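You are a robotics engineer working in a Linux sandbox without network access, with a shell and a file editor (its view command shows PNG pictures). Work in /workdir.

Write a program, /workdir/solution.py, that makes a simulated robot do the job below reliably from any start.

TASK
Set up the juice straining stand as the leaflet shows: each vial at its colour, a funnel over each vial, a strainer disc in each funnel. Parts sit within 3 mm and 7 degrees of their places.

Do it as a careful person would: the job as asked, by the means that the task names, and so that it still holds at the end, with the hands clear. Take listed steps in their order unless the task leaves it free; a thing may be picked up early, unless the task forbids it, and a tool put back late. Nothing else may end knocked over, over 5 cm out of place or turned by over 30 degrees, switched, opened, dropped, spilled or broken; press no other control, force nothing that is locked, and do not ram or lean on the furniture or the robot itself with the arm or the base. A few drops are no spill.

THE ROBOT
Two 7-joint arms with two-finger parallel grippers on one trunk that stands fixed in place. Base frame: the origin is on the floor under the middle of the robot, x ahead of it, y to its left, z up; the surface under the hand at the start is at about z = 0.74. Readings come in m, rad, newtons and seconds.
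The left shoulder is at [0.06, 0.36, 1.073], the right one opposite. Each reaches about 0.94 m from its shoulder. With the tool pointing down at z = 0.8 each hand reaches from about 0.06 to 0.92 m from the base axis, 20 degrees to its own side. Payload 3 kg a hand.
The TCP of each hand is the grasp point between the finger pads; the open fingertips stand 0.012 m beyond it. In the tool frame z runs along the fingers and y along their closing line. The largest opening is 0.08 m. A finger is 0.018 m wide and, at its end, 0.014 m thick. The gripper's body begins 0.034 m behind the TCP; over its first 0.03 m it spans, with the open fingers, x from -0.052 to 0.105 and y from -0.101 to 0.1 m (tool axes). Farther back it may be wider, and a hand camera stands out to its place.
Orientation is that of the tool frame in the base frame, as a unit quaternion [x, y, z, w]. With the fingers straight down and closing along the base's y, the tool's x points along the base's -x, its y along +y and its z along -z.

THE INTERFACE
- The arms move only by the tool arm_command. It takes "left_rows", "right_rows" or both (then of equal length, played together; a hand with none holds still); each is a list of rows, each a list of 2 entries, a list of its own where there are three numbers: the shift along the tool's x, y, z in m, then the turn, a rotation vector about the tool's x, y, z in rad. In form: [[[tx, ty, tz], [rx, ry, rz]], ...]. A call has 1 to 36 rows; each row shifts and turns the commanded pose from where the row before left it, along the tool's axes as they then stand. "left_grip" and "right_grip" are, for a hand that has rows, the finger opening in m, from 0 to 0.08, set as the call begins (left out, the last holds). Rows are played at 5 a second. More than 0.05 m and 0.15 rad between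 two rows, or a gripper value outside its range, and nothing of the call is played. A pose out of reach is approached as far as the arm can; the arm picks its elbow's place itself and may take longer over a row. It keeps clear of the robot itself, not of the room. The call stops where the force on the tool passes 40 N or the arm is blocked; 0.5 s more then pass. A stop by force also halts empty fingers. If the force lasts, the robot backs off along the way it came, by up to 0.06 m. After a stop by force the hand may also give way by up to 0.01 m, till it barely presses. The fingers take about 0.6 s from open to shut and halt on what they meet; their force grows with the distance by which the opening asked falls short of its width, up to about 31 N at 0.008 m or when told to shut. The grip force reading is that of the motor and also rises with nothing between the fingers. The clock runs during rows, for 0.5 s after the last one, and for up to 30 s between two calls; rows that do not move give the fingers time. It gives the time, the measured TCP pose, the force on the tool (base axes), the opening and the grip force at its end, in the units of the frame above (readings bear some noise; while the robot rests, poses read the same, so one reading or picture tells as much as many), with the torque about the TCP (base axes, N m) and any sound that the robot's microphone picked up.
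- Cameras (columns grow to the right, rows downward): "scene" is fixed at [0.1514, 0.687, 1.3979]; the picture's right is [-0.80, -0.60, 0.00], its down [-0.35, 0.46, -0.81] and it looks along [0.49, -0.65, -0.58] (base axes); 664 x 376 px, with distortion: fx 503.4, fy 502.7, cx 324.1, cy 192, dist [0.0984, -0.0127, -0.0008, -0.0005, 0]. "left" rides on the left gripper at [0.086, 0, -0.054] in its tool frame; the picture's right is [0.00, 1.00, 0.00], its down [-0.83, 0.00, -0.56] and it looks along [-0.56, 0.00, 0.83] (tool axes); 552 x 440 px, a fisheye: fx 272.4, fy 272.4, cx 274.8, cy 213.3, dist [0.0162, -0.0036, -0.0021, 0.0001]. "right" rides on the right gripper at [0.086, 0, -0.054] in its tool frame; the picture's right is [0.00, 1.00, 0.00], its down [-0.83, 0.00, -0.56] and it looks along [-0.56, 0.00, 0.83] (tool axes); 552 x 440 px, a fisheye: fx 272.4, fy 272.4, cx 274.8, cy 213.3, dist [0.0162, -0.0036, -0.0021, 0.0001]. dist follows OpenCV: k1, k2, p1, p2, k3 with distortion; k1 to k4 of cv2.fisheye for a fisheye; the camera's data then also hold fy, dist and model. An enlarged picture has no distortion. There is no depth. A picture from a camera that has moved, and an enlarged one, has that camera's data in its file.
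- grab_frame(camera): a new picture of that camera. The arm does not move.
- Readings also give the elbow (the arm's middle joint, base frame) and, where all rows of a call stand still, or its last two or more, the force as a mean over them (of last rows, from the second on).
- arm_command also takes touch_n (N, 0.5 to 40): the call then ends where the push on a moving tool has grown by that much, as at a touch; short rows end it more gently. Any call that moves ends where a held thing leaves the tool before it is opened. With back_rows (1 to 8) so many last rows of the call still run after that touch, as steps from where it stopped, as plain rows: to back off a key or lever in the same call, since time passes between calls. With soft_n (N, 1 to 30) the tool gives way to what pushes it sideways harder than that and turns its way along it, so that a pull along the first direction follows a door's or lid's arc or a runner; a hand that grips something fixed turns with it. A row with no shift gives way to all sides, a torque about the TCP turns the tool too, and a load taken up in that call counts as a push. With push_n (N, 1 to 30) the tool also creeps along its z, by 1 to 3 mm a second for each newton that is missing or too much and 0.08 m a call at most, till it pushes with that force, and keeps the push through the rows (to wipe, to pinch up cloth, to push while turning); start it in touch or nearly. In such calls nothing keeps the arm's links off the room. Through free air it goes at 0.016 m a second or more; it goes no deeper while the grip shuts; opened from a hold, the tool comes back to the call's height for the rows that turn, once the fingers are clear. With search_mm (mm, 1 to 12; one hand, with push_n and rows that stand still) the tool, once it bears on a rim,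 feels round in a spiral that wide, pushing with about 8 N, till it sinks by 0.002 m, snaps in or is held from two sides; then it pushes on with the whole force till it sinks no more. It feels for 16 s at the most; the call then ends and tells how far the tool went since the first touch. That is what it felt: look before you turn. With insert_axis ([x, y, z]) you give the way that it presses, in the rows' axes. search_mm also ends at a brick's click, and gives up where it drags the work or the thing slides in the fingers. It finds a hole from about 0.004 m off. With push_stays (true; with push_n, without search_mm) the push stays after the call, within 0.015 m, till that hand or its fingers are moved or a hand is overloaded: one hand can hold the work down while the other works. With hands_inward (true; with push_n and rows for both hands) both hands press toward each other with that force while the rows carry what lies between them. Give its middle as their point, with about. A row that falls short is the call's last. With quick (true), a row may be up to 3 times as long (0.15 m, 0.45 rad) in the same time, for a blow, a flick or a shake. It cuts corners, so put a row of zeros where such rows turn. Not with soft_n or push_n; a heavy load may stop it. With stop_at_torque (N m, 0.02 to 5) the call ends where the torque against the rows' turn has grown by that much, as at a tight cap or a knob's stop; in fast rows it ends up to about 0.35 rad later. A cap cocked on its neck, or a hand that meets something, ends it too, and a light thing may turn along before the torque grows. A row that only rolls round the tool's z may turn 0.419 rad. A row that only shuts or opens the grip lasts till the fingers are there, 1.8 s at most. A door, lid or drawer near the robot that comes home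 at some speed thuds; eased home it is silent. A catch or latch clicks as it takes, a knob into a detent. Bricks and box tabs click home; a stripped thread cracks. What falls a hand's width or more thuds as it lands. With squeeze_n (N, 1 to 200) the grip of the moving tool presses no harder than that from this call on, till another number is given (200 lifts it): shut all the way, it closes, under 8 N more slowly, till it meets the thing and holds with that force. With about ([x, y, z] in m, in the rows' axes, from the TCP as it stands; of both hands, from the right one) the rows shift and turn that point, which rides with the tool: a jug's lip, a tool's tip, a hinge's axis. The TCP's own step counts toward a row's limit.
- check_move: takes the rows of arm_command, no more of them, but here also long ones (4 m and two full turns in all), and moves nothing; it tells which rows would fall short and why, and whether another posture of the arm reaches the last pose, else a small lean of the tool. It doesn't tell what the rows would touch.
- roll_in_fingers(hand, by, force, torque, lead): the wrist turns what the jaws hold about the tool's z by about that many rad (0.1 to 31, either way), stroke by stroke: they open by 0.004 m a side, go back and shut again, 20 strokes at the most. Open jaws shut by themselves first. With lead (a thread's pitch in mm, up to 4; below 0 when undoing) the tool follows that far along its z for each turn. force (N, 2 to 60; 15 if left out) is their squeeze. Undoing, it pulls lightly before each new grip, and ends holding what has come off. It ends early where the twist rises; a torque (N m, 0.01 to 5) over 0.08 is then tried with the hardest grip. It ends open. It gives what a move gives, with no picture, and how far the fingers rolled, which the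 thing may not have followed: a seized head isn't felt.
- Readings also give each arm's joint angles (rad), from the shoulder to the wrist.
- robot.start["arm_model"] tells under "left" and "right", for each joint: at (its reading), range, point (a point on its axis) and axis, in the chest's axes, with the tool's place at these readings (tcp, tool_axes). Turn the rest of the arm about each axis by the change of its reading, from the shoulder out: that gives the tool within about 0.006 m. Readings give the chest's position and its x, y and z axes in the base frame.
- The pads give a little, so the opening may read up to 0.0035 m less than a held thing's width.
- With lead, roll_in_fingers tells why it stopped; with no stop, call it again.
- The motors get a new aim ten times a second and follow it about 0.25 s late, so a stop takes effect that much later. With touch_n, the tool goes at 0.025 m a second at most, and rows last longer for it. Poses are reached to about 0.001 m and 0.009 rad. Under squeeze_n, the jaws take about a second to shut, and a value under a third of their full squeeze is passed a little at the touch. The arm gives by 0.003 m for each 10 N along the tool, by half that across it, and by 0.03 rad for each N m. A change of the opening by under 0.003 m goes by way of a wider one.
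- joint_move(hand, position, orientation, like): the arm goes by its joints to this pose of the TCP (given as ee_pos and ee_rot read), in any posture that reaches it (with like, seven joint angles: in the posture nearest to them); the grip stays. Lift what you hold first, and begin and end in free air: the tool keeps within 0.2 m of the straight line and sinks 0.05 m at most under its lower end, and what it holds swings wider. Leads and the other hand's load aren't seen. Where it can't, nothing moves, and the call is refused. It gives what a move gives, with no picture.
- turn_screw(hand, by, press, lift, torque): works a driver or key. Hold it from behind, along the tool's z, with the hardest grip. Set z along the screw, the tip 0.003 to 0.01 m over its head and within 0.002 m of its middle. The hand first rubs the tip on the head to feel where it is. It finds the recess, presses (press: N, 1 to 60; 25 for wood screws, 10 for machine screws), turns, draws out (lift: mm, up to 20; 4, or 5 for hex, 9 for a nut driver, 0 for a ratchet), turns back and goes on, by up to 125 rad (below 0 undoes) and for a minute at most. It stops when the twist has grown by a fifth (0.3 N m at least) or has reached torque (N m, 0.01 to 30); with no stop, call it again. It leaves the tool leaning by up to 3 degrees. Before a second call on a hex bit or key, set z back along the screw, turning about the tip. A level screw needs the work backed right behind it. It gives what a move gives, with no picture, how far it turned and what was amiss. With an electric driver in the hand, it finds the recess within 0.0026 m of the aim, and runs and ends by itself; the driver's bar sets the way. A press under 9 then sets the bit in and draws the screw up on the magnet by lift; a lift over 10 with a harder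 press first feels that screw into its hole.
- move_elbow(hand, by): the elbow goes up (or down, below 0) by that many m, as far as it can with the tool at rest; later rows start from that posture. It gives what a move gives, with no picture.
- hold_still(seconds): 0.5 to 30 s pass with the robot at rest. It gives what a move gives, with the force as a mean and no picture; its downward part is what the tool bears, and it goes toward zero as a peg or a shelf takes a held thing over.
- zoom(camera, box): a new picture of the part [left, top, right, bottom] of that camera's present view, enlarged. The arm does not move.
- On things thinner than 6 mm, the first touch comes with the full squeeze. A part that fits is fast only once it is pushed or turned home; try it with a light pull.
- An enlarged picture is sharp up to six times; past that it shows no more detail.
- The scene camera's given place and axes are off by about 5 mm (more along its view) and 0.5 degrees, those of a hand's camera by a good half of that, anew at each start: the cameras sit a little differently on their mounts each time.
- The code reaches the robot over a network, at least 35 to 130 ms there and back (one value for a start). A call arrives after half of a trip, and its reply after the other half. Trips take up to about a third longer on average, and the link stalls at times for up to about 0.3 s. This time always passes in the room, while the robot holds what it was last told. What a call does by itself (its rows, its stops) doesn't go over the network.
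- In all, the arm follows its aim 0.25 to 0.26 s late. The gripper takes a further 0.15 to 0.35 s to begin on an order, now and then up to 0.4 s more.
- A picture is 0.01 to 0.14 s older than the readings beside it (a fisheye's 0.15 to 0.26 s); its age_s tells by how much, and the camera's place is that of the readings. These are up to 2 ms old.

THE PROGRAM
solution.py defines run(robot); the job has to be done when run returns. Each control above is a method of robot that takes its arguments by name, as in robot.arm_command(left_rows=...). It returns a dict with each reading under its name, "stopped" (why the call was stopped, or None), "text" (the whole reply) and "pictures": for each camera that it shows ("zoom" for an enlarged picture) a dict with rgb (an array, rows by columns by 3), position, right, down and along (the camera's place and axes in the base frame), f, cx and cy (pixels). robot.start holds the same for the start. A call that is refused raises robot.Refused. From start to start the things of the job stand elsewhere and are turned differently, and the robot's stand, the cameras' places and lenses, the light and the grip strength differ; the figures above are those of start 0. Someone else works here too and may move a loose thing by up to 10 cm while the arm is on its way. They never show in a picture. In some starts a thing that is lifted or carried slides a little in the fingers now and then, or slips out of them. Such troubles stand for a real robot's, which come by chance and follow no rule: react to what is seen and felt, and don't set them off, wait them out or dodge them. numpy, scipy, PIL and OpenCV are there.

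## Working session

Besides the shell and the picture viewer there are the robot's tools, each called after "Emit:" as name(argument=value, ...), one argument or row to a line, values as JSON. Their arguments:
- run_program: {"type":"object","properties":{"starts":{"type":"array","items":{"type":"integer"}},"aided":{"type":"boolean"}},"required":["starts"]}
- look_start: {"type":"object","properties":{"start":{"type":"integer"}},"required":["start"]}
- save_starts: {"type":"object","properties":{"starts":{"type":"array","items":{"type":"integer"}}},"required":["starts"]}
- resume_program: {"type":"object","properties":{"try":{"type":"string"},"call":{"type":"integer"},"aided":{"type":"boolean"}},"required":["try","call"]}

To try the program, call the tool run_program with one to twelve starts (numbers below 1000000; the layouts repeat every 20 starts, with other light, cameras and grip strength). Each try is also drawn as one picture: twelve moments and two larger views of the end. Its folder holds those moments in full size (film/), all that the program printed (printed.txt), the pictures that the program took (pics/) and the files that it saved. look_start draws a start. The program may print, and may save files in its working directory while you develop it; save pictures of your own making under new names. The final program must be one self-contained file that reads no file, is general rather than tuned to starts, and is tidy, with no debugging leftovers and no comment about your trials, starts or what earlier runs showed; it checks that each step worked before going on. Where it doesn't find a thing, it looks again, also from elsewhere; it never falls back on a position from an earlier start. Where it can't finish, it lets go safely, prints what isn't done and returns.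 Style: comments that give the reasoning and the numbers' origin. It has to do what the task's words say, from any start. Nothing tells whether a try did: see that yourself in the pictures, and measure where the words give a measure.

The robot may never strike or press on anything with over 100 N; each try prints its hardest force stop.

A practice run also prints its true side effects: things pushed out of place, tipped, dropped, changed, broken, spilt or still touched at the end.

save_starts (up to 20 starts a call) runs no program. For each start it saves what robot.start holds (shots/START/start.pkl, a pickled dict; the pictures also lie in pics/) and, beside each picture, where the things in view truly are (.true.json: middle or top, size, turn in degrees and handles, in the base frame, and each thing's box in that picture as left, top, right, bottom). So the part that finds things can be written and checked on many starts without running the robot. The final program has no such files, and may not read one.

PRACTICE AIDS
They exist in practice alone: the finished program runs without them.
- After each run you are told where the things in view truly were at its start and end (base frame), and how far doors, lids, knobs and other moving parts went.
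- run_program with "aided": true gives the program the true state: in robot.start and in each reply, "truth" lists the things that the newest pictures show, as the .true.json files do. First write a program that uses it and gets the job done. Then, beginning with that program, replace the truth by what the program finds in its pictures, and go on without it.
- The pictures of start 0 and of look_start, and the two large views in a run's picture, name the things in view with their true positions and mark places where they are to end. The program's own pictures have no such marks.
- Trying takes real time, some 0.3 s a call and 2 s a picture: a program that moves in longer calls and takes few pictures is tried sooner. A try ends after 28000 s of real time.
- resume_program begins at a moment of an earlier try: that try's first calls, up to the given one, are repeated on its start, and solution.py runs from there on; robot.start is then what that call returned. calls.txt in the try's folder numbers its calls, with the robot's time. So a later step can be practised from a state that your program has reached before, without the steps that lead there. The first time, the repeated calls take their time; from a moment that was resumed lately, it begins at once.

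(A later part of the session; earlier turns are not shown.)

Emit:
run_program(
  starts=[101,100,103,104,107,110,111,113,118,119],
)

```text
start 101: the program ran to its end; ended at 965 s after 488 calls; force stops 0; side effects: none; picture: runs/017_start101/film.png
truly, at the start (base frame, m): pillar middle [0.359, 0.229, 0.786], turned -104.0 degrees; pillar middle [0.264, 0.326, 0.786], turned -76.0 degrees; bridge bar middle [0.268, -0.012, 0.746], turned -95.0 degrees; red vial middle [0.412, 0.353, 0.771], turned 89.0 degrees; filter funnel middle [0.41, -0.264, 0.778], turned -90.0 degrees; strainer disc middle [0.351, -0.231, 0.762], turned -120.0 degrees; yellow vial middle [0.47, 0.25, 0.771], turned -77.0 degrees; filter funnel middle [0.41, -0.32, 0.778], turned -90.0 degrees; strainer disc middle [0.305, -0.309, 0.762], turned -77.0 degrees; green vial middle [0.465, 0.41, 0.771], turned 145.0 degrees; filter funnel middle [0.392, -0.427, 0.768], turned 117.0 degrees; strainer disc middle [0.327, -0.394, 0.762], turned -97.0 degrees; blue vial middle [0.424, 0.282, 0.771], turned 93.0 degrees; filter funnel middle [0.597, -0.335, 0.768], turned 9.0 degrees; strainer disc middle [0.245, -0.308, 0.762], turned -75.0 degrees; purple vial middle [0.553, 0.269, 0.771], turned 105.0 degrees
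truly, at the end (base frame, m): pillar middle [0.409, 0.158, 0.794], turned -105.0 degrees; pillar middle [0.409, -0.159, 0.794], turned -16.0 degrees; bridge bar middle [0.409, -0.001, 0.83], turned -90.0 degrees; red vial middle [0.41, 0.112, 0.779], turned 90.0 degrees; filter funnel middle [0.409, 0.055, 0.836], turned -92.0 degrees; strainer disc middle [0.408, 0.111, 0.862], turned -121.0 degrees; yellow vial middle [0.409, 0.057, 0.779], turned -77.0 degrees; filter funnel middle [0.409, -0.001, 0.836], turned -100.0 degrees; strainer disc middle [0.409, 0.056, 0.862], turned -77.0 degrees; green vial middle [0.408, -0.001, 0.779], turned 146.0 degrees; filter funnel middle [0.41, -0.113, 0.836], turned 113.0 degrees; strainer disc middle [0.409, -0.002, 0.862], turned 4.0 degrees; blue vial middle [0.409, -0.056, 0.779], turned 91.0 degrees; filter funnel middle [0.408, -0.056, 0.836], turned 9.0 degrees; strainer disc middle [0.407, -0.056, 0.862], turned -76.0 degrees; purple vial middle [0.408, -0.113, 0.779], turned 104.0 degrees
421 Taking stock: a funnel is not where it was.
749 Taking stock: there is no free way for the disc.
965 The stand is set up.
965 end real 1616

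start 100: the program ran to its end; ended at 880 s after 454 calls; force stops 0; side effects: none; picture: runs/017_start100/film.png
truly, at the start (base frame, m): pillar middle [0.596, 0.239, 0.786], turned -103.0 degrees; pillar middle [0.653, 0.388, 0.786], turned -118.0 degrees; bridge bar middle [0.842, 0.195, 0.746], turned -89.0 degrees; red vial middle [0.72, 0.383, 0.771], turned -176.0 degrees; filter funnel middle [0.713, -0.162, 0.761], turned 13.0 degrees; strainer disc middle [0.603, -0.134, 0.762], turned -91.0 degrees; yellow vial middle [0.696, 0.309, 0.771], turned -106.0 degrees; filter funnel middle [0.71, -0.27, 0.778], turned -90.0 degrees; strainer disc middle [0.539, -0.138, 0.762], turned -89.0 degrees; green vial middle [0.757, 0.45, 0.771], turned -66.0 degrees; filter funnel middle [0.74, -0.38, 0.768], turned 29.0 degrees; strainer disc middle [0.657, -0.44, 0.762], turned -2.0 degrees; blue vial middle [0.647, 0.261, 0.771], turned -93.0 degrees; filter funnel middle [0.77, -0.242, 0.778], turned -90.0 degrees; strainer disc middle [0.618, -0.205, 0.762], turned -41.0 degrees; purple vial middle [0.925, 0.346, 0.771], turned 89.0 degrees
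truly, at the end (base frame, m): pillar middle [0.709, 0.207, 0.794], turned -103.0 degrees; pillar middle [0.709, -0.108, 0.794], turned -103.0 degrees; bridge bar middle [0.709, 0.049, 0.83], turned -90.0 degrees; red vial middle [0.709, 0.163, 0.779], turned -176.0 degrees; filter funnel middle [0.708, 0.049, 0.836], turned 15.0 degrees; strainer disc middle [0.709, 0.106, 0.862], turned -90.0 degrees; yellow vial middle [0.708, 0.106, 0.779], turned -106.0 degrees; filter funnel middle [0.708, 0.162, 0.836], turned -105.0 degrees; strainer disc middle [0.707, 0.162, 0.862], turned -88.0 degrees; green vial middle [0.708, 0.05, 0.779], turned -66.0 degrees; filter funnel middle [0.708, -0.007, 0.836], turned 32.0 degrees; strainer disc middle [0.707, 0.049, 0.862], turned -2.0 degrees; blue vial middle [0.708, -0.007, 0.779], turned -93.0 degrees; filter funnel middle [0.71, 0.105, 0.836], turned -90.0 degrees; strainer disc middle [0.707, -0.007, 0.862], turned -41.0 degrees; purple vial middle [0.708, -0.062, 0.779], turned 44.0 degrees
94 identify funnel [ 0.713 -0.161  0.762] lean 49 hd 93 -> funnel [ 0.713 -0.162  0.761] lean 47 hd 92 0.76 [12, 13, 14] 27s
153 aside funnel [ 0.713 -0.162  0.762] lean 47 hd 92 -> funnel [ 0.71  -0.327  0.778] lean 0 hd -22 True
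880 The stand is set up.
880 end real 1487

start 103: the program ran to its end; ended at 905 s after 463 calls; force stops 0; side effects: none; picture: runs/017_start103/film.png
truly, at the start (base frame, m): pillar middle [0.507, 0.237, 0.786], turned -59.0 degrees; pillar middle [0.529, 0.342, 0.786], turned -63.0 degrees; bridge bar middle [0.485, 0.002, 0.746], turned 77.0 degrees; red vial middle [0.5, 0.292, 0.771], turned -33.0 degrees; filter funnel middle [0.61, -0.264, 0.778], turned -90.0 degrees; strainer disc middle [0.501, -0.208, 0.762], turned 94.0 degrees; yellow vial middle [0.65, 0.233, 0.771], turned 18.0 degrees; filter funnel middle [0.61, -0.32, 0.778], turned -90.0 degrees; strainer disc middle [0.529, -0.27, 0.762], turned -112.0 degrees; green vial middle [0.593, 0.371, 0.771], turned 56.0 degrees; filter funnel middle [0.652, -0.471, 0.761], turned -160.0 degrees; strainer disc middle [0.471, -0.49, 0.762], turned 158.0 degrees; blue vial middle [0.651, 0.311, 0.771], turned 133.0 degrees; filter funnel middle [0.67, -0.292, 0.778], turned -90.0 degrees; strainer disc middle [0.522, -0.329, 0.762], turned -74.0 degrees; purple vial middle [0.78, 0.297, 0.771], turned -112.0 degrees
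truly, at the end (base frame, m): pillar middle [0.609, 0.157, 0.794], turned -56.0 degrees; pillar middle [0.609, -0.158, 0.794], turned -64.0 degrees; bridge bar middle [0.609, -0.001, 0.83], turned 90.0 degrees; red vial middle [0.608, 0.111, 0.779], turned -32.0 degrees; filter funnel middle [0.609, 0.0, 0.836], turned -89.0 degrees; strainer disc middle [0.609, 0.111, 0.862], turned 95.0 degrees; yellow vial middle [0.608, 0.056, 0.779], turned 18.0 degrees; filter funnel middle [0.609, 0.056, 0.836], turned -89.0 degrees; strainer disc middle [0.608, 0.056, 0.862], turned -108.0 degrees; green vial middle [0.61, -0.001, 0.779], turned 57.0 degrees; filter funnel middle [0.609, 0.112, 0.836], turned -152.0 degrees; strainer disc middle [0.607, -0.112, 0.862], turned 160.0 degrees; blue vial middle [0.609, -0.057, 0.779], turned 132.0 degrees; filter funnel middle [0.608, -0.058, 0.836], turned -88.0 degrees; strainer disc middle [0.608, 0.0, 0.862], turned -74.0 degrees; purple vial middle [0.608, -0.113, 0.779], turned -112.0 degrees
84 identify funnel [ 0.652 -0.471  0.762] lean 90 hd -70 -> funnel [ 0.652 -0.471  0.761] lean 90 hd -70 0.71 [12, 13, 14] 25s
491 aside funnel [ 0.652 -0.471  0.761] lean 90 hd -70 -> funnel [ 0.678 -0.481  0.758] lean 57 hd 0 True
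905 The stand is set up.
905 end real 1528

start 104: the program ran to its end; ended at 807 s after 439 calls; force stops 0; side effects: none; picture: runs/017_start104/film.png
truly, at the start (base frame, m): pillar middle [0.496, 0.279, 0.786], turned -63.0 degrees; pillar middle [0.542, 0.282, 0.786], turned -67.0 degrees; bridge bar middle [0.472, 0.071, 0.746], turned -93.0 degrees; red vial middle [0.54, 0.351, 0.771], turned 169.0 degrees; filter funnel middle [0.61, -0.214, 0.778], turned -90.0 degrees; strainer disc middle [0.505, -0.159, 0.762], turned -137.0 degrees; yellow vial middle [0.748, 0.205, 0.771], turned 70.0 degrees; filter funnel middle [0.61, -0.27, 0.778], turned -90.0 degrees; strainer disc middle [0.538, -0.287, 0.762], turned 62.0 degrees; green vial middle [0.673, 0.445, 0.771], turned -166.0 degrees; filter funnel middle [0.608, -0.378, 0.768], turned 132.0 degrees; strainer disc middle [0.482, -0.374, 0.762], turned -41.0 degrees; blue vial middle [0.611, 0.299, 0.771], turned -93.0 degrees; filter funnel middle [0.67, -0.242, 0.778], turned -90.0 degrees; strainer disc middle [0.504, -0.228, 0.762], turned -82.0 degrees; purple vial middle [0.71, 0.316, 0.771], turned 78.0 degrees
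truly, at the end (base frame, m): pillar middle [0.609, 0.207, 0.794], turned -64.0 degrees; pillar middle [0.608, -0.109, 0.794], turned -37.0 degrees; bridge bar middle [0.609, 0.049, 0.83], turned -90.0 degrees; red vial middle [0.608, 0.162, 0.779], turned 170.0 degrees; filter funnel middle [0.609, 0.049, 0.836], turned -87.0 degrees; strainer disc middle [0.608, 0.161, 0.862], turned -137.0 degrees; yellow vial middle [0.608, 0.107, 0.779], turned 70.0 degrees; filter funnel middle [0.608, -0.007, 0.836], turned -92.0 degrees; strainer disc middle [0.607, -0.006, 0.862], turned 62.0 degrees; green vial middle [0.609, 0.049, 0.779], turned -166.0 degrees; filter funnel middle [0.608, -0.063, 0.836], turned 133.0 degrees; strainer disc middle [0.608, 0.105, 0.862], turned -41.0 degrees; blue vial middle [0.609, -0.005, 0.779], turned -107.0 degrees; filter funnel middle [0.609, 0.104, 0.836], turned -43.0 degrees; strainer disc middle [0.608, 0.05, 0.862], turned -80.0 degrees; purple vial middle [0.608, -0.063, 0.779], turned 78.0 degrees
83 identify funnel [ 0.767 -0.345  0.76 ] lean 87 hd -39 -> funnel [ 0.767 -0.345  0.761] lean 90 hd -39 0.68 [12, 13, 14] 28s
808 The stand is set up.
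808 end real 1399

start 107: the program ran to its end; ended at 1050 s after 519 calls; force stops 0; side effects: none; picture: runs/017_start107/film.png
truly, at the start (base frame, m): pillar middle [0.537, 0.395, 0.786], turned -111.0 degrees; pillar middle [0.47, 0.351, 0.786], turned -70.0 degrees; bridge bar middle [0.501, 0.107, 0.746], turned -88.0 degrees; red vial middle [0.722, 0.506, 0.771], turned 168.0 degrees; filter funnel middle [0.61, -0.164, 0.778], turned -90.0 degrees; strainer disc middle [0.521, -0.143, 0.762], turned -93.0 degrees; yellow vial middle [0.672, 0.327, 0.771], turned -82.0 degrees; filter funnel middle [0.61, -0.22, 0.778], turned -90.0 degrees; strainer disc middle [0.537, -0.252, 0.762], turned -109.0 degrees; green vial middle [0.506, 0.447, 0.771], turned 81.0 degrees; filter funnel middle [0.61, -0.276, 0.778], turned -90.0 degrees; strainer disc middle [0.497, -0.393, 0.762], turned -144.0 degrees; blue vial middle [0.586, 0.371, 0.771], turned 128.0 degrees; filter funnel middle [0.67, -0.192, 0.778], turned -90.0 degrees; strainer disc middle [0.451, -0.226, 0.762], turned 125.0 degrees; purple vial middle [0.668, 0.468, 0.771], turned -46.0 degrees
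truly, at the end (base frame, m): pillar middle [0.609, 0.258, 0.794], turned -110.0 degrees; pillar middle [0.609, -0.058, 0.794], turned -70.0 degrees; bridge bar middle [0.61, 0.099, 0.83], turned -90.0 degrees; red vial middle [0.608, 0.212, 0.779], turned 167.0 degrees; filter funnel middle [0.609, 0.211, 0.836], turned -103.0 degrees; strainer disc middle [0.608, 0.212, 0.862], turned -93.0 degrees; yellow vial middle [0.609, 0.156, 0.779], turned -83.0 degrees; filter funnel middle [0.61, 0.044, 0.836], turned -89.0 degrees; strainer disc middle [0.611, 0.045, 0.862], turned -105.0 degrees; green vial middle [0.61, 0.101, 0.779], turned 81.0 degrees; filter funnel middle [0.609, 0.156, 0.836], turned -91.0 degrees; strainer disc middle [0.608, 0.156, 0.862], turned -139.0 degrees; blue vial middle [0.608, 0.045, 0.779], turned 127.0 degrees; filter funnel middle [0.609, 0.099, 0.836], turned -90.0 degrees; strainer disc middle [0.608, 0.098, 0.862], turned 130.0 degrees; purple vial middle [0.609, -0.012, 0.779], turned -75.0 degrees
91 identify funnel [ 0.864 -0.23   0.77 ] lean 1 hd -117 -> funnel [ 0.864 -0.23   0.769] lean 1 hd -103 0.79 [12, 13, 14] 14s
140 aside bar [0.502 0.107 0.752] lean 0 hd -115 -> bar [0.456 0.149 0.752] lean 0 hd -79 True
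370 Taking stock: the left hand did not arrive: stopped in row 8 (left hand): the held thing left the tool; the commanded pose is now the measured one.
424 identify pillar [0.567 0.438 0.75 ] lean 90 hd 63 -> pillar [0.567 0.438 0.751] lean 90 hd 63 0.52 [48, 49, 50] 7s
706 Taking stock: the right hand did not arrive: stopped in row 11 (right hand): the held thing left the tool; the commanded pose is now the measured one.
883 Taking stock: a disc is not where it was.
1050 The stand is set up.
1050 end real 1666

start 110: the program ran to its end; ended at 2812 s after 866 calls; force stops 0; side effects: strain bridge on the floor; picture: runs/017_start110/film.png
truly, at the start (base frame, m): pillar middle [0.612, 0.395, 0.786], turned -116.0 degrees; pillar middle [0.656, 0.351, 0.786], turned -76.0 degrees; bridge bar middle [0.54, 0.113, 0.746], turned -90.0 degrees; red vial middle [0.521, 0.468, 0.771], turned -151.0 degrees; filter funnel middle [0.66, -0.164, 0.778], turned -90.0 degrees; strainer disc middle [0.579, -0.141, 0.762], turned 160.0 degrees; yellow vial middle [0.736, 0.315, 0.771], turned 105.0 degrees; filter funnel middle [0.66, -0.22, 0.778], turned -90.0 degrees; strainer disc middle [0.555, -0.236, 0.762], turned -60.0 degrees; green vial middle [0.576, 0.455, 0.771], turned 43.0 degrees; filter funnel middle [0.66, -0.276, 0.778], turned -90.0 degrees; strainer disc middle [0.663, -0.402, 0.762], turned -140.0 degrees; blue vial middle [0.586, 0.322, 0.771], turned -157.0 degrees; filter funnel middle [0.851, -0.093, 0.768], turned 133.0 degrees; strainer disc middle [0.492, -0.236, 0.762], turned 22.0 degrees; purple vial middle [0.66, 0.467, 0.771], turned -135.0 degrees
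truly, at the end (base frame, m): pillar middle [0.659, -0.058, 0.794], turned -116.0 degrees; pillar middle [0.658, 0.258, 0.794], turned -76.0 degrees; bridge bar middle [0.27, 0.3, 0.006], turned -41.0 degrees; red vial middle [0.659, 0.213, 0.779], turned -151.0 degrees; filter funnel middle [0.66, -0.164, 0.778], turned -90.0 degrees; strainer disc middle [0.579, -0.141, 0.762], turned 160.0 degrees; yellow vial middle [0.659, 0.157, 0.779], turned 106.0 degrees; filter funnel middle [0.66, -0.22, 0.778], turned -90.0 degrees; strainer disc middle [0.555, -0.236, 0.762], turned -60.0 degrees; green vial middle [0.659, 0.101, 0.779], turned 41.0 degrees; filter funnel middle [0.66, -0.276, 0.778], turned -90.0 degrees; strainer disc middle [0.663, -0.402, 0.762], turned -140.0 degrees; blue vial middle [0.659, 0.045, 0.779], turned -156.0 degrees; filter funnel middle [0.851, -0.093, 0.768], turned 133.0 degrees; strainer disc middle [0.492, -0.236, 0.762], turned 22.0 degrees; purple vial middle [0.66, -0.012, 0.779], turned -139.0 degrees
94 identify vial [0.576 0.456 0.773] lean 2 hd -104 -> vial [0.576 0.456 0.771] lean 1 hd 147 0.68 [12, 13, 14] 22s
119 identify vial [0.661 0.468 0.772] lean 1 hd 60 -> vial [0.661 0.467 0.772] lean 1 hd 42 0.67 [15, 16, 17] 20s
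160 aside bar [0.54  0.113 0.752] lean 0 hd -101 -> bar [0.507 0.248 0.752] lean 0 hd -47 True
425 Taking stock: the left hand did not arrive: stopped in row 10 (left hand): the held thing left the tool; the commanded pose is now the measured one.
606 Taking stock: a bar is not to be found.
819 Taking stock: a bar is not to be found.
923 identify bar [0.666 0.651 0.767] lean 28 hd 90 -> bar [0.666 0.651 0.767] lean 28 hd 90 0.00 [87, 88, 89] 12s
1004 identify bar [1.008 0.562 0.835] lean 27 hd 2 -> bar [1.008 0.562 0.835] lean 27 hd 2 0.00 [94, 95] 7s
1080 Taking stock: a bar is not to be found.
1291 Taking stock: a bar is not to be found.
1504 Taking stock: a bar is not to be found.
1716 Taking stock: a bar is not to be found.
1928 Taking stock: a bar is not to be found.
2140 Taking stock: a bar is not to be found.
2352 Taking stock: a bar is not to be found.
2563 Taking stock: a bar is not to be found.
2776 Stopped: a bar is not to be found.
2812 Not done: 1 x bar.
2812 Not done: 5 x funnel.
2812 Not done: 5 x disc.
2812 end real 4290

start 111: the program ran to its end; ended at 909 s after 461 calls; force stops 0; side effects: none; picture: runs/017_start111/film.png
truly, at the start (base frame, m): pillar middle [0.649, 0.261, 0.786], turned -93.0 degrees; pillar middle [0.485, 0.315, 0.786], turned -92.0 degrees; bridge bar middle [0.511, 0.079, 0.746], turned -91.0 degrees; red vial middle [0.611, 0.326, 0.771], turned 11.0 degrees; filter funnel middle [0.66, -0.214, 0.778], turned -90.0 degrees; strainer disc middle [0.566, -0.192, 0.762], turned 150.0 degrees; yellow vial middle [0.759, 0.252, 0.771], turned -25.0 degrees; filter funnel middle [0.66, -0.27, 0.778], turned -90.0 degrees; strainer disc middle [0.6, -0.275, 0.762], turned 31.0 degrees; green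 vial middle [0.563, 0.402, 0.771], turned -21.0 degrees; filter funnel middle [0.629, -0.402, 0.768], turned 54.0 degrees; strainer disc middle [0.552, -0.4, 0.762], turned 178.0 degrees; blue vial middle [0.689, 0.36, 0.771], turned 72.0 degrees; filter funnel middle [0.821, -0.273, 0.768], turned 20.0 degrees; strainer disc middle [0.533, -0.129, 0.762], turned 174.0 degrees; purple vial middle [0.648, 0.416, 0.771], turned 120.0 degrees
truly, at the end (base frame, m): pillar middle [0.659, 0.207, 0.794], turned -93.0 degrees; pillar middle [0.659, -0.108, 0.794], turned -77.0 degrees; bridge bar middle [0.659, 0.049, 0.83], turned -90.0 degrees; red vial middle [0.659, 0.161, 0.779], turned 11.0 degrees; filter funnel middle [0.658, 0.105, 0.836], turned -90.0 degrees; strainer disc middle [0.66, 0.05, 0.862], turned 150.0 degrees; yellow vial middle [0.659, 0.105, 0.779], turned -25.0 degrees; filter funnel middle [0.66, 0.05, 0.836], turned -89.0 degrees; strainer disc middle [0.657, -0.007, 0.862], turned 32.0 degrees; green vial middle [0.658, 0.051, 0.779], turned -21.0 degrees; filter funnel middle [0.659, -0.006, 0.836], turned 55.0 degrees; strainer disc middle [0.657, 0.105, 0.862], turned 178.0 degrees; blue vial middle [0.658, -0.006, 0.779], turned 85.0 degrees; filter funnel middle [0.658, -0.063, 0.836], turned 19.0 degrees; strainer disc middle [0.66, 0.16, 0.862], turned 174.0 degrees; purple vial middle [0.66, -0.063, 0.779], turned 105.0 degrees
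85 identify funnel [ 0.717 -0.413  0.761] lean 89 hd -92 -> funnel [ 0.715 -0.412  0.762] lean 90 hd -91 0.63 [12, 13, 14] 19s
498 aside funnel [ 0.715 -0.412  0.761] lean 90 hd -91 -> funnel [ 0.805 -0.429  0.758] lean 57 hd -82 True
909 The stand is set up.
909 end real 1527

start 113: the program ran to its end; ended at 1133 s after 517 calls; force stops 0; side effects: none; picture: runs/017_start113/film.png
truly, at the start (base frame, m): pillar middle [0.572, 0.217, 0.786], turned -73.0 degrees; pillar middle [0.498, 0.354, 0.786], turned -98.0 degrees; bridge bar middle [0.77, 0.162, 0.746], turned -92.0 degrees; red vial middle [0.624, 0.385, 0.771], turned -157.0 degrees; filter funnel middle [0.656, -0.162, 0.761], turned 6.0 degrees; strainer disc middle [0.549, -0.085, 0.762], turned 96.0 degrees; yellow vial middle [0.689, 0.28, 0.771], turned -117.0 degrees; filter funnel middle [0.66, -0.27, 0.778], turned -90.0 degrees; strainer disc middle [0.518, -0.145, 0.762], turned -98.0 degrees; green vial middle [0.678, 0.567, 0.771], turned 33.0 degrees; filter funnel middle [0.706, -0.407, 0.768], turned 92.0 degrees; strainer disc middle [0.604, -0.363, 0.762], turned 37.0 degrees; blue vial middle [0.514, 0.283, 0.771], turned 143.0 degrees; filter funnel middle [0.773, -0.205, 0.757], turned -88.0 degrees; strainer disc middle [0.542, -0.234, 0.762], turned -86.0 degrees; purple vial middle [0.678, 0.344, 0.771], turned -178.0 degrees
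truly, at the end (base frame, m): pillar middle [0.659, 0.208, 0.794], turned -73.0 degrees; pillar middle [0.658, -0.108, 0.794], turned -98.0 degrees; bridge bar middle [0.659, 0.049, 0.83], turned -90.0 degrees; red vial middle [0.659, 0.161, 0.779], turned -157.0 degrees; filter funnel middle [0.658, 0.105, 0.836], turned 45.0 degrees; strainer disc middle [0.658, 0.161, 0.862], turned 97.0 degrees; yellow vial middle [0.659, 0.106, 0.779], turned -118.0 degrees; filter funnel middle [0.659, 0.049, 0.836], turned -88.0 degrees; strainer disc middle [0.658, 0.105, 0.862], turned -100.0 degrees; green vial middle [0.658, 0.051, 0.779], turned 32.0 degrees; filter funnel middle [0.659, -0.007, 0.836], turned 92.0 degrees; strainer disc middle [0.657, 0.049, 0.862], turned 40.0 degrees; blue vial middle [0.659, -0.006, 0.779], turned 143.0 degrees; filter funnel middle [0.658, 0.161, 0.836], turned -105.0 degrees; strainer disc middle [0.659, -0.007, 0.862], turned -86.0 degrees; purple vial middle [0.658, -0.062, 0.779], turned -177.0 degrees
96 identify funnel [ 0.656 -0.162  0.762] lean 48 hd 85 -> funnel [ 0.655 -0.162  0.761] lean 48 hd 86 0.79 [12, 13, 14] 23s
128 identify funnel [ 0.773 -0.205  0.759] lean 59 hd 2 -> funnel [ 0.773 -0.205  0.758] lean 59 hd 2 0.73 [15, 16, 17] 22s
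128 aside bar [0.77  0.161 0.752] lean 0 hd -66 -> bar [0.77  0.161 0.752] lean 0 hd -66 False
430 aside bar [0.77  0.161 0.752] lean 0 hd -66 -> bar [0.77  0.161 0.752] lean 0 hd -66 False
467 Taking stock: the fingers met something on their way down to the bar.
495 aside bar [0.756 0.085 0.752] lean 0 hd -95 -> bar [0.756 0.085 0.752] lean 0 hd -95 False
585 push bar [0.756 0.085 0.752] lean 0 hd -95 True
746 aside funnel [ 0.656 -0.162  0.762] lean 48 hd 84 -> funnel [0.521 0.022 0.758] lean 58 hd 147 True
1133 The stand is set up.
1133 end real 1785

start 118: the program ran to its end; ended at 784 s after 429 calls; force stops 0; side effects: none; picture: runs/017_start118/film.png
truly, at the start (base frame, m): pillar middle [0.454, 0.313, 0.786], turned -103.0 degrees; pillar middle [0.492, 0.367, 0.786], turned -78.0 degrees; bridge bar middle [0.517, 0.061, 0.746], turned -92.0 degrees; red vial middle [0.453, 0.252, 0.771], turned 22.0 degrees; filter funnel middle [0.61, -0.214, 0.778], turned -90.0 degrees; strainer disc middle [0.496, -0.192, 0.762], turned -114.0 degrees; yellow vial middle [0.749, 0.238, 0.771], turned 94.0 degrees; filter funnel middle [0.61, -0.27, 0.778], turned -90.0 degrees; strainer disc middle [0.505, -0.261, 0.762], turned -76.0 degrees; green vial middle [0.501, 0.476, 0.771], turned 1.0 degrees; filter funnel middle [0.564, -0.401, 0.768], turned 144.0 degrees; strainer disc middle [0.53, -0.321, 0.762], turned -92.0 degrees; blue vial middle [0.539, 0.349, 0.771], turned 56.0 degrees; filter funnel middle [0.67, -0.242, 0.778], turned -90.0 degrees; strainer disc middle [0.428, -0.024, 0.762], turned 133.0 degrees; purple vial middle [0.683, 0.425, 0.771], turned 15.0 degrees
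truly, at the end (base frame, m): pillar middle [0.608, -0.109, 0.794], turned -103.0 degrees; pillar middle [0.608, 0.207, 0.794], turned -79.0 degrees; bridge bar middle [0.609, 0.048, 0.83], turned -90.0 degrees; red vial middle [0.609, 0.161, 0.779], turned 21.0 degrees; filter funnel middle [0.608, 0.105, 0.836], turned -89.0 degrees; strainer disc middle [0.609, 0.049, 0.862], turned -114.0 degrees; yellow vial middle [0.608, 0.106, 0.779], turned 94.0 degrees; filter funnel middle [0.609, -0.063, 0.836], turned -90.0 degrees; strainer disc middle [0.607, -0.007, 0.862], turned -76.0 degrees; green vial middle [0.609, 0.049, 0.779], turned 0.0 degrees; filter funnel middle [0.608, 0.161, 0.836], turned 144.0 degrees; strainer disc middle [0.609, -0.063, 0.862], turned -92.0 degrees; blue vial middle [0.608, -0.006, 0.779], turned 55.0 degrees; filter funnel middle [0.608, -0.008, 0.836], turned -89.0 degrees; strainer disc middle [0.608, 0.161, 0.862], turned 133.0 degrees; purple vial middle [0.608, -0.063, 0.779], turned 15.0 degrees
96 aside bar [0.517 0.061 0.752] lean 0 hd -106 -> bar [0.482 0.049 0.752] lean 0 hd -45 True
784 The stand is set up.
784 end real 1252

start 119: the program ran to its end; ended at 1086 s after 525 calls; force stops 0; side effects: none; picture: runs/017_start119/film.png
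truly, at the start (base frame, m): pillar middle [0.584, 0.391, 0.786], turned -82.0 degrees; pillar middle [0.562, 0.437, 0.786], turned -97.0 degrees; bridge bar middle [0.535, 0.124, 0.746], turned -92.0 degrees; red vial middle [0.723, 0.348, 0.771], turned 62.0 degrees; filter funnel middle [0.642, -0.111, 0.761], turned 71.0 degrees; strainer disc middle [0.579, -0.11, 0.762], turned -91.0 degrees; yellow vial middle [0.767, 0.26, 0.771], turned -118.0 degrees; filter funnel middle [0.66, -0.22, 0.778], turned -90.0 degrees; strainer disc middle [0.576, -0.164, 0.762], turned 167.0 degrees; green vial middle [0.639, 0.474, 0.771], turned 134.0 degrees; filter funnel middle [0.66, -0.276, 0.778], turned -90.0 degrees; strainer disc middle [0.624, -0.388, 0.762], turned -9.0 degrees; blue vial middle [0.658, 0.351, 0.771], turned 88.0 degrees; filter funnel middle [0.865, -0.179, 0.768], turned -175.0 degrees; strainer disc middle [0.511, -0.142, 0.762], turned -148.0 degrees; purple vial middle [0.678, 0.419, 0.771], turned 156.0 degrees
truly, at the end (base frame, m): pillar middle [0.659, 0.258, 0.794], turned -82.0 degrees; pillar middle [0.659, -0.058, 0.794], turned -96.0 degrees; bridge bar middle [0.659, 0.099, 0.83], turned -90.0 degrees; red vial middle [0.66, 0.211, 0.779], turned 46.0 degrees; filter funnel middle [0.659, 0.211, 0.836], turned 35.0 degrees; strainer disc middle [0.659, 0.211, 0.862], turned -91.0 degrees; yellow vial middle [0.659, 0.155, 0.779], turned -117.0 degrees; filter funnel middle [0.659, 0.1, 0.836], turned -89.0 degrees; strainer disc middle [0.659, 0.101, 0.862], turned 168.0 degrees; green vial middle [0.659, 0.101, 0.779], turned 132.0 degrees; filter funnel middle [0.658, 0.155, 0.836], turned -95.0 degrees; strainer disc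 middle [0.657, 0.044, 0.862], turned -9.0 degrees; blue vial middle [0.659, 0.043, 0.779], turned -98.0 degrees; filter funnel middle [0.659, -0.013, 0.836], turned -131.0 degrees; strainer disc middle [0.66, 0.155, 0.862], turned -148.0 degrees; purple vial middle [0.658, -0.011, 0.779], turned 173.0 degrees
92 identify funnel [ 0.643 -0.11   0.762] lean 47 hd 91 -> funnel [ 0.643 -0.11   0.762] lean 48 hd 91 0.82 [12, 13, 14] 41s
141 identify vial [0.64  0.475 0.772] lean 0 hd 43 -> vial [0.64  0.475 0.772] lean 1 hd 5 0.69 [15, 16, 17] 25s
183 Taking stock: the left hand did not arrive: stopped in row 32 (left hand): the held thing left the tool; the commanded pose is now the measured one.
256 identify vial [0.656 0.196 0.791] lean 180 hd 48 -> vial [0.656 0.196 0.793] lean 178 hd -128 0.67 [22, 23, 24] 10s
256 flipped vial [0.656 0.196 0.793] lean 2 hd 52
374 Taking stock: the left hand did not arrive: stopped in row 8 (left hand): the held thing left the tool; the commanded pose is now the measured one.
435 identify vial [0.71  0.443 0.754] lean 90 hd 34 -> vial [0.71  0.443 0.754] lean 90 hd 33 0.81 [41, 42, 43] 8s
1086 The stand is set up.
1086 end real 1737
```

```bash
cd /workdir; ls; ls runs | tail -15; wc -l src/*; tail -80 runs/017_start110/dbg.txt | cut -c1-220
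```

```text
benches
build.sh
cases.py
devlib.py
e1.py
e10.py
e11.py
e2.py
e3.py
e4.py
e5.py
e6.py
e7.py
e8.py
e9.py
ed.py
g1.py
g2.py
g3.py
geo.py
mc.py
montage.py
mv.py
pics
runs
shots
solution.py
src
src_v1
src_v2
src_v3
src_v4
start0
t1.py
t10.py
t11.py
t12.py
t13.py
t14.py
t15.py
t16.py
t17.py
t18.py
t19.py
t2.py
t20.py
t21.py
t22.py
t23.py
t24.py
t24b.py
t25.py
t26.py
t27.py
t28.py
t29.py
t3.py
t30.py
t31.py
t32.py
t33.py
t34.py
t35.py
t36.py
t37.py
t38.py
t39.py
t4.py
t40.py
t41.py
t42.py
t43.py
t44.py
t45.py
t46.py
t47.py
t48.py
t5.py
t6.py
t7.py
t8.py
t9.py
tr16.py
truth.py
view
x5.pkl
016_start92
016_start94
016_start95
016_start96
016_start97
017_start100
017_start101
017_start103
017_start104
017_start107
017_start110
017_start111
017_start113
017_start118
017_start119
   342 src/a_shapes.py
   497 src/b_vision.py
   175 src/c_motion.py
   321 src/d_bench.py
    14 src/dev_drop.py
     1 src/dev_off.py
   105 src/dev_on.py
    27 src/dev_survey.py
   390 src/e_plan.py
    54 src/explib.py
   498 src/f_job.py
  2424 total
         bar [0.63  0.665 0.764] lean 16 hd 93 0.25
1615.8 suspects (False,) 31s views [134, 135, 136, 137, 138, 139, 140]
1615.8 found; lack ['bar'] base [0.6599 0.1001 0.761 ] rack True leaflet True real 2664
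1715.8 refit leaflet [0.862 0.254 0.743] lean 61 hd 161 (-3.9 1.0 0.0) sc 0.55 sh 0.51 True [143, 144, 145, 146, 147, 148] 
1715.8 suspects (True,) 7s views [134, 135, 136, 137, 138, 139, 140, 141, 142, 143, 144, 145, 146, 147, 148]
1715.8 suspects (False,) 36s views [134, 135, 136, 137, 138, 139, 140, 141, 142, 143, 144, 145, 146, 147, 148]
1715.8 found; lack ['bar'] base [0.6598 0.1003 0.761 ] rack True leaflet True real 2789
1715.8 Taking stock: a bar is not to be found.
1766.4 refit leaflet [0.864 0.254 0.743] lean 62 hd 161 (2.3 0.1 0.0) sc 0.86 sh 0.35 True [149, 150, 151] 
1766.4 suspects (True,) 4s views [149, 150, 151]
1766.4 suspects (False,) 37s views [149, 150, 151] 
         bar [0.857 0.211 0.758] lean 13 hd 163 0.21
1766.4 found; lack ['bar'] base [0.6598 0.1001 0.761 ] rack True leaflet True real 2865
1827.5 suspects (True,) 6s views [149, 150, 151, 152, 153, 154, 155] 
         bar [0.783 0.668 0.763] lean 16 hd 89 0.24
1827.5 suspects (False,) 29s views [149, 150, 151, 152, 153, 154, 155] 
         bar [0.738 0.673 0.765] lean 27 hd 90 0.26
1827.5 found; lack ['bar'] base [0.6599 0.1001 0.761 ] rack True leaflet True real 2944
1928.3 refit leaflet [0.864 0.254 0.743] lean 62 hd 160 (-1.8 0.6 0.0) sc 0.47 sh 0.52 True [158, 159, 160, 161, 162, 163] 
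1928.3 suspects (True,) 7s views [149, 150, 151, 152, 153, 154, 155, 156, 157, 158, 159, 160, 161, 162, 163] 
         bar [0.856 0.207 0.762] lean 41 hd 162 0.22
1928.3 suspects (False,) 42s views [149, 150, 151, 152, 153, 154, 155, 156, 157, 158, 159, 160, 161, 162, 163]
1928.3 found; lack ['bar'] base [0.6598 0.1004 0.761 ] rack True leaflet True real 3069
1928.3 Taking stock: a bar is not to be found.
1978.9 suspects (True,) 3s views [164, 165, 166]
1978.9 suspects (False,) 30s views [164, 165, 166] 
         bar [0.858 0.211 0.758] lean 10 hd 162 0.21
1978.9 found; lack ['bar'] base [0.6599 0.1002 0.761 ] rack True leaflet True real 3141
2039.9 suspects (True,) 5s views [164, 165, 166, 167, 168, 169, 170]
2039.9 suspects (False,) 32s views [164, 165, 166, 167, 168, 169, 170]
2039.9 found; lack ['bar'] base [0.6599 0.1001 0.761 ] rack True leaflet True real 3225
2139.9 refit leaflet [0.863 0.254 0.743] lean 62 hd 161 (-2.4 0.7 0.0) sc 0.50 sh 0.51 True [173, 174, 175, 176, 177, 178] 
2139.9 suspects (True,) 5s views [164, 165, 166, 167, 168, 169, 170, 171, 172, 173, 174, 175, 176, 177, 178]
2139.9 suspects (False,) 33s views [164, 165, 166, 167, 168, 169, 170, 171, 172, 173, 174, 175, 176, 177, 178]
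2139.9 found; lack ['bar'] base [0.6598 0.1004 0.761 ] rack True leaflet True real 3340
2139.9 Taking stock: a bar is not to be found.
2190.5 suspects (True,) 3s views [179, 180, 181]
2190.5 suspects (False,) 28s views [179, 180, 181]
2190.5 found; lack ['bar'] base [0.6599 0.1    0.761 ] rack True leaflet True real 3409
2251.5 suspects (True,) 6s views [179, 180, 181, 182, 183, 184, 185] 
         bar [0.63  0.665 0.764] lean 16 hd 93 0.24
2251.5 suspects (False,) 33s views [179, 180, 181, 182, 183, 184, 185]
2251.5 found; lack ['bar'] base [0.6599 0.1001 0.761 ] rack True leaflet True real 3501
2351.9 refit leaflet [0.863 0.254 0.743] lean 63 hd 160 (-2.0 0.7 0.0) sc 0.50 sh 0.51 True [188, 189, 190, 191, 192, 193] 
2351.9 suspects (True,) 7s views [179, 180, 181, 182, 183, 184, 185, 186, 187, 188, 189, 190, 191, 192, 193]
2351.9 suspects (False,) 51s views [179, 180, 181, 182, 183, 184, 185, 186, 187, 188, 189, 190, 191, 192, 193]
2351.9 found; lack ['bar'] base [0.6598 0.1003 0.761 ] rack True leaflet True real 3652
2351.9 Taking stock: a bar is not to be found.
2402.5 suspects (True,) 5s views [194, 195, 196]
2402.5 suspects (False,) 40s views [194, 195, 196] 
         bar [0.858 0.211 0.758] lean 13 hd 162 0.21
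2402.5 found; lack ['bar'] base [0.6598 0.1    0.761 ] rack True leaflet True real 3736
2463.4 suspects (True,) 9s views [194, 195, 196, 197, 198, 199, 200] 
         bar [0.63  0.665 0.764] lean 16 hd 93 0.24 
         bar [0.782 0.671 0.761] lean 16 hd 89 0.22
2463.4 suspects (False,) 42s views [194, 195, 196, 197, 198, 199, 200]
2463.4 found; lack ['bar'] base [0.6598 0.1    0.761 ] rack True leaflet True real 3836
2563.2 refit leaflet [0.862 0.254 0.743] lean 62 hd 161 (-2.9 0.7 0.0) sc 0.51 sh 0.52 True [203, 204, 205, 206, 207, 208] 
2563.2 suspects (True,) 7s views [194, 195, 196, 197, 198, 199, 200, 201, 202, 203, 204, 205, 206, 207, 208]
2563.2 suspects (False,) 43s views [194, 195, 196, 197, 198, 199, 200, 201, 202, 203, 204, 205, 206, 207, 208]
2563.2 found; lack ['bar'] base [0.6597 0.1003 0.761 ] rack True leaflet True real 3978
2563.2 Taking stock: a bar is not to be found.
2613.8 refit leaflet [0.864 0.254 0.743] lean 62 hd 161 (2.2 0.1 0.0) sc 0.88 sh 0.35 True [209, 210, 211] 
2613.8 suspects (True,) 4s views [209, 210, 211]
2613.8 suspects (False,) 26s views [209, 210, 211]
2613.8 found; lack ['bar'] base [0.6598 0.1001 0.761 ] rack True leaflet True real 4051
2674.9 suspects (True,) 6s views [209, 210, 211, 212, 213, 214, 215] 
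         bar [0.63  0.665 0.764] lean 16 hd 94 0.24 
         bar [0.776 0.671 0.762] lean 16 hd 88 0.22
2674.9 suspects (False,) 29s views [209, 210, 211, 212, 213, 214, 215]
2674.9 found; lack ['bar'] base [0.6598 0.1001 0.761 ] rack True leaflet True real 4134
2776.3 refit leaflet [0.862 0.254 0.743] lean 61 hd 161 (-3.1 0.7 0.0) sc 0.54 sh 0.51 True [218, 219, 220, 221, 222, 223] 
2776.3 suspects (True,) 6s views [209, 210, 211, 212, 213, 214, 215, 216, 217, 218, 219, 220, 221, 222, 223]
2776.3 suspects (False,) 41s views [209, 210, 211, 212, 213, 214, 215, 216, 217, 218, 219, 220, 221, 222, 223]
2776.3 found; lack ['bar'] base [0.6597 0.1002 0.761 ] rack True leaflet True real 4273
2776.3 Stopped: a bar is not to be found.
2811.8 Not done: 1 x bar.
2811.8 Not done: 5 x funnel.
2811.8 Not done: 5 x disc.
2811.8 end real 4290
```

```bash
cd /workdir; grep -n "bar" runs/017_start110/dbg.txt | head -30 | cut -c1-240; echo; awk '$1+0>330 && $1+0<470' runs/017_start110/dbg.txt | cut -c1-240 | head -60
```

```text
1:  41.5 admit bar [0.54  0.113 0.752] lean 0 hd -101 True  
25: 118.8 aside? bar [0.54  0.113 0.752] lean 0 hd -101
26: 118.8 plan bar [0.54  0.113 0.752] lean 0 hd -101 left gap 12 -90/0>-90/0 to [0.505 0.25  0.752] draw (0.0 0.0 0.0) 8s
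32: 159.5 placed bar (1.2 -1.1 0.0) view 20
33: 159.5 aside bar [0.54  0.113 0.752] lean 0 hd -101 -> bar [0.507 0.248 0.752] lean 0 hd -47 True
93: 409.2 plan bar [0.507 0.25  0.752] lean 0 hd -41 left gap 12 -90/0>-90/0 to [0.659 0.101 0.836] draw (0.0 0.0 0.0) 1s
101: 450.7 found; lack ['bar'] base [0.6596 0.1006 0.761 ] rack True leaflet True real 935
104:         bar [0.829 0.679 0.759] lean 19 hd 91 0.23
106: 505.9 found; lack ['bar'] base [0.6595 0.1006 0.761 ] rack True leaflet True real 1040
111:         bar [0.991 0.678 0.76 ] lean 24 hd 91 0.25
112: 605.7 found; lack ['bar'] base [0.6594 0.1007 0.761 ] rack True leaflet True real 1206
113: 605.7 Taking stock: a bar is not to be found.
117:         bar [0.858 0.211 0.758] lean 12 hd 162 0.23
118: 656.4 found; lack ['bar'] base [0.6599 0.0999 0.761 ] rack True leaflet True real 1292
120:         bar [0.631 0.665 0.765] lean 16 hd 93 0.24 
121:         bar [0.778 0.671 0.762] lean 16 hd 88 0.22
123: 717.4 found; lack ['bar'] base [0.6598 0.1001 0.761 ] rack True leaflet True real 1386
127: 818.6 found; lack ['bar'] base [0.6597 0.1003 0.761 ] rack True leaflet True real 1522
128: 818.6 Taking stock: a bar is not to be found.
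131:         bar [0.856 0.211 0.754] lean 5 hd -19 0.22
133:         bar [0.666 0.651 0.767] lean 28 hd 90 0.58 
134:         bar [0.856 0.211 0.76 ] lean 16 hd 162 0.21
135: 922.6 identify bar [0.666 0.651 0.767] lean 28 hd 90 -> bar [0.666 0.651 0.767] lean 28 hd 90 0.00 [87, 88, 89] 12s
136: 922.6 found; lack ['bar'] base [0.6598 0.1    0.761 ] rack True leaflet True real 1652
139:         bar [1.008 0.562 0.835] lean 27 hd 2 0.54 
140:         bar [0.974 0.612 0.839] lean 5 hd 143 0.25
141:1004.4 identify bar [1.008 0.562 0.835] lean 27 hd 2 -> bar [1.008 0.562 0.835] lean 27 hd 2 0.00 [94, 95] 7s
142:1004.4 found; lack ['bar'] base [0.6597 0.1006 0.761 ] rack True leaflet True real 1767
146:1079.8 found; lack ['bar'] base [0.6596 0.1008 0.761 ] rack True leaflet True real 1908
147:1079.8 Taking stock: a bar is not to be found.

 337.4 refit disc [ 0.555 -0.234  0.762] lean 0 hd 50 (-0.9 1.8 -0.0) sc 0.67 sh 1.00 True [41] 
 337.4 refit disc [ 0.493 -0.234  0.762] lean 0 hd -18 (-0.3 2.4 -0.0) sc 0.56 sh 1.00 True [41] 
 337.4 refit pillar [0.656 0.352 0.786] lean 0 hd -126 (-0.0 2.9 -0.0) sc 0.70 sh 1.00 True [42] 
 337.4 refit pillar [0.613 0.397 0.786] lean 0 hd 47 (-1.4 3.0 0.0) sc 0.73 sh 1.00 True [42] 
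 337.4 inspect 42
 337.4 plan pillar [0.656 0.352 0.786] lean 0 hd -126 left gap 12 -60/0>-60/0 to [0.66  0.259 0.748] draw (0.0 0.0 0.0) 2s
 347.9   feel 6 (-0.6 0.0 -1.1) 3mr F [-0.6, 0.1, -1.8] w 0.0338 
 352.1   held view 44 sc 0.76 slip (0.2 0.3 -0.8) [ 0.2 -0.  -0. ] w 0.0213
 354.8   feel 4 (-1.6 -1.1 0.5) 3mr F [0.0, 0.4, -0.3] w 0.0213 
 362.2   feel 3 (0.2 -0.5 4.9) 3mr F [0.0, -0.4, -0.9] w 0.0213 the force on the tool changed by as much as 
 365.1   centre sc 0.67 sh 0.69 part-seat (0.8 -0.9 0.0) in base (0.8 157.1 -13.0) moved (-0.8 0.7 0.8) base [0.6595 0.0992 0.761 ]
 368.7 placed pillar (-0.3 0.5 0.0) view 46
 368.7 plan pillar [0.613 0.396 0.786] lean 0 hd 34 left gap 12 -60/-0>-60/0 to [ 0.659 -0.058  0.748] draw (0.0 0.0 0.0) 1s
 376.4   feel 6 (-0.3 -0.4 1.1) 2mr F [-0.1, -0.1, 0.9] w 0.0346 
 384.6   held view 48 sc 0.62 slip (0.5 0.3 -1.1) [ 0.2 -0.3  0. ] w 0.0215
 387.2   feel 4 (0.3 -0.6 0.6) 6mr F [0.8, 0.0, -0.9] w 0.0215 
 394.4   feel 3 (0.2 -0.5 5.1) 6mr F [0.1, -0.4, 0.0] w 0.0215 the force on the tool changed by as much as 
 394.4 refit pillar [ 0.661 -0.059  0.794] lean 0 hd -70 (1.6 -2.0 0.0) sc 0.52 sh 0.74 True [49] placed
 397.2   centre sc 0.52 sh 0.74 part-seat (1.6 -2.0 0.0) in base (1.6 -160.0 -13.0) moved (-1.6 2.2 0.9) base [0.6603 0.1007 0.761 ]
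 400.6 refit pillar [ 0.66  -0.058  0.794] lean 0 hd -74 (-1.4 1.6 0.0) sc 0.66 sh 0.80 True [50] placed
 400.6 placed pillar (0.2 -0.4 0.0) view 50
 409.2 refit pillar [ 0.659 -0.057  0.794] lean 0 hd -74 (-0.3 0.2 0.0) sc 0.49 sh 0.81 True [51, 52] placed
 409.2 inspect 52
 409.2 plan bar [0.507 0.25  0.752] lean 0 hd -41 left gap 12 -90/0>-90/0 to [0.659 0.101 0.836] draw (0.0 0.0 0.0) 1s
 416.2 refit vial [0.662 0.211 0.779] lean 0 hd -68 (2.9 -2.2 -0.0) sc 0.80 sh 0.76 True [53] placed
 420.4   feel 6 (-0.3 -0.1 0.3) 5mr F [0.3, 0.2, 0.1] w 0.0563 
 424.8   STOP left [0.552 0.206 0.873] stopped in row 10 (left hand): the held thing left the tool; the commanded pose is now the measured one [ 0.258  0.23   0.044  2.351 -0.028  0.562 -1.241] [0.2077, 0.3147, 1.3621] F [0.2, -0.4, 0.3]
 424.8 Taking stock: the left hand did not arrive: stopped in row 10 (left hand): the held thing left the tool; the commanded pose is now the measured one.
 450.7 refit leaflet [0.865 0.254 0.743] lean 61 hd 162 (3.1 4.7 0.0) sc 0.84 sh 0.37 True [54, 55, 56] 
 450.7 suspects (True,) 5s views [54, 55, 56]
 450.7 suspects (False,) 47s views [54, 55, 56]
 450.7 found; lack ['bar'] base [0.6596 0.1006 0.761 ] rack True leaflet True real 935
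```

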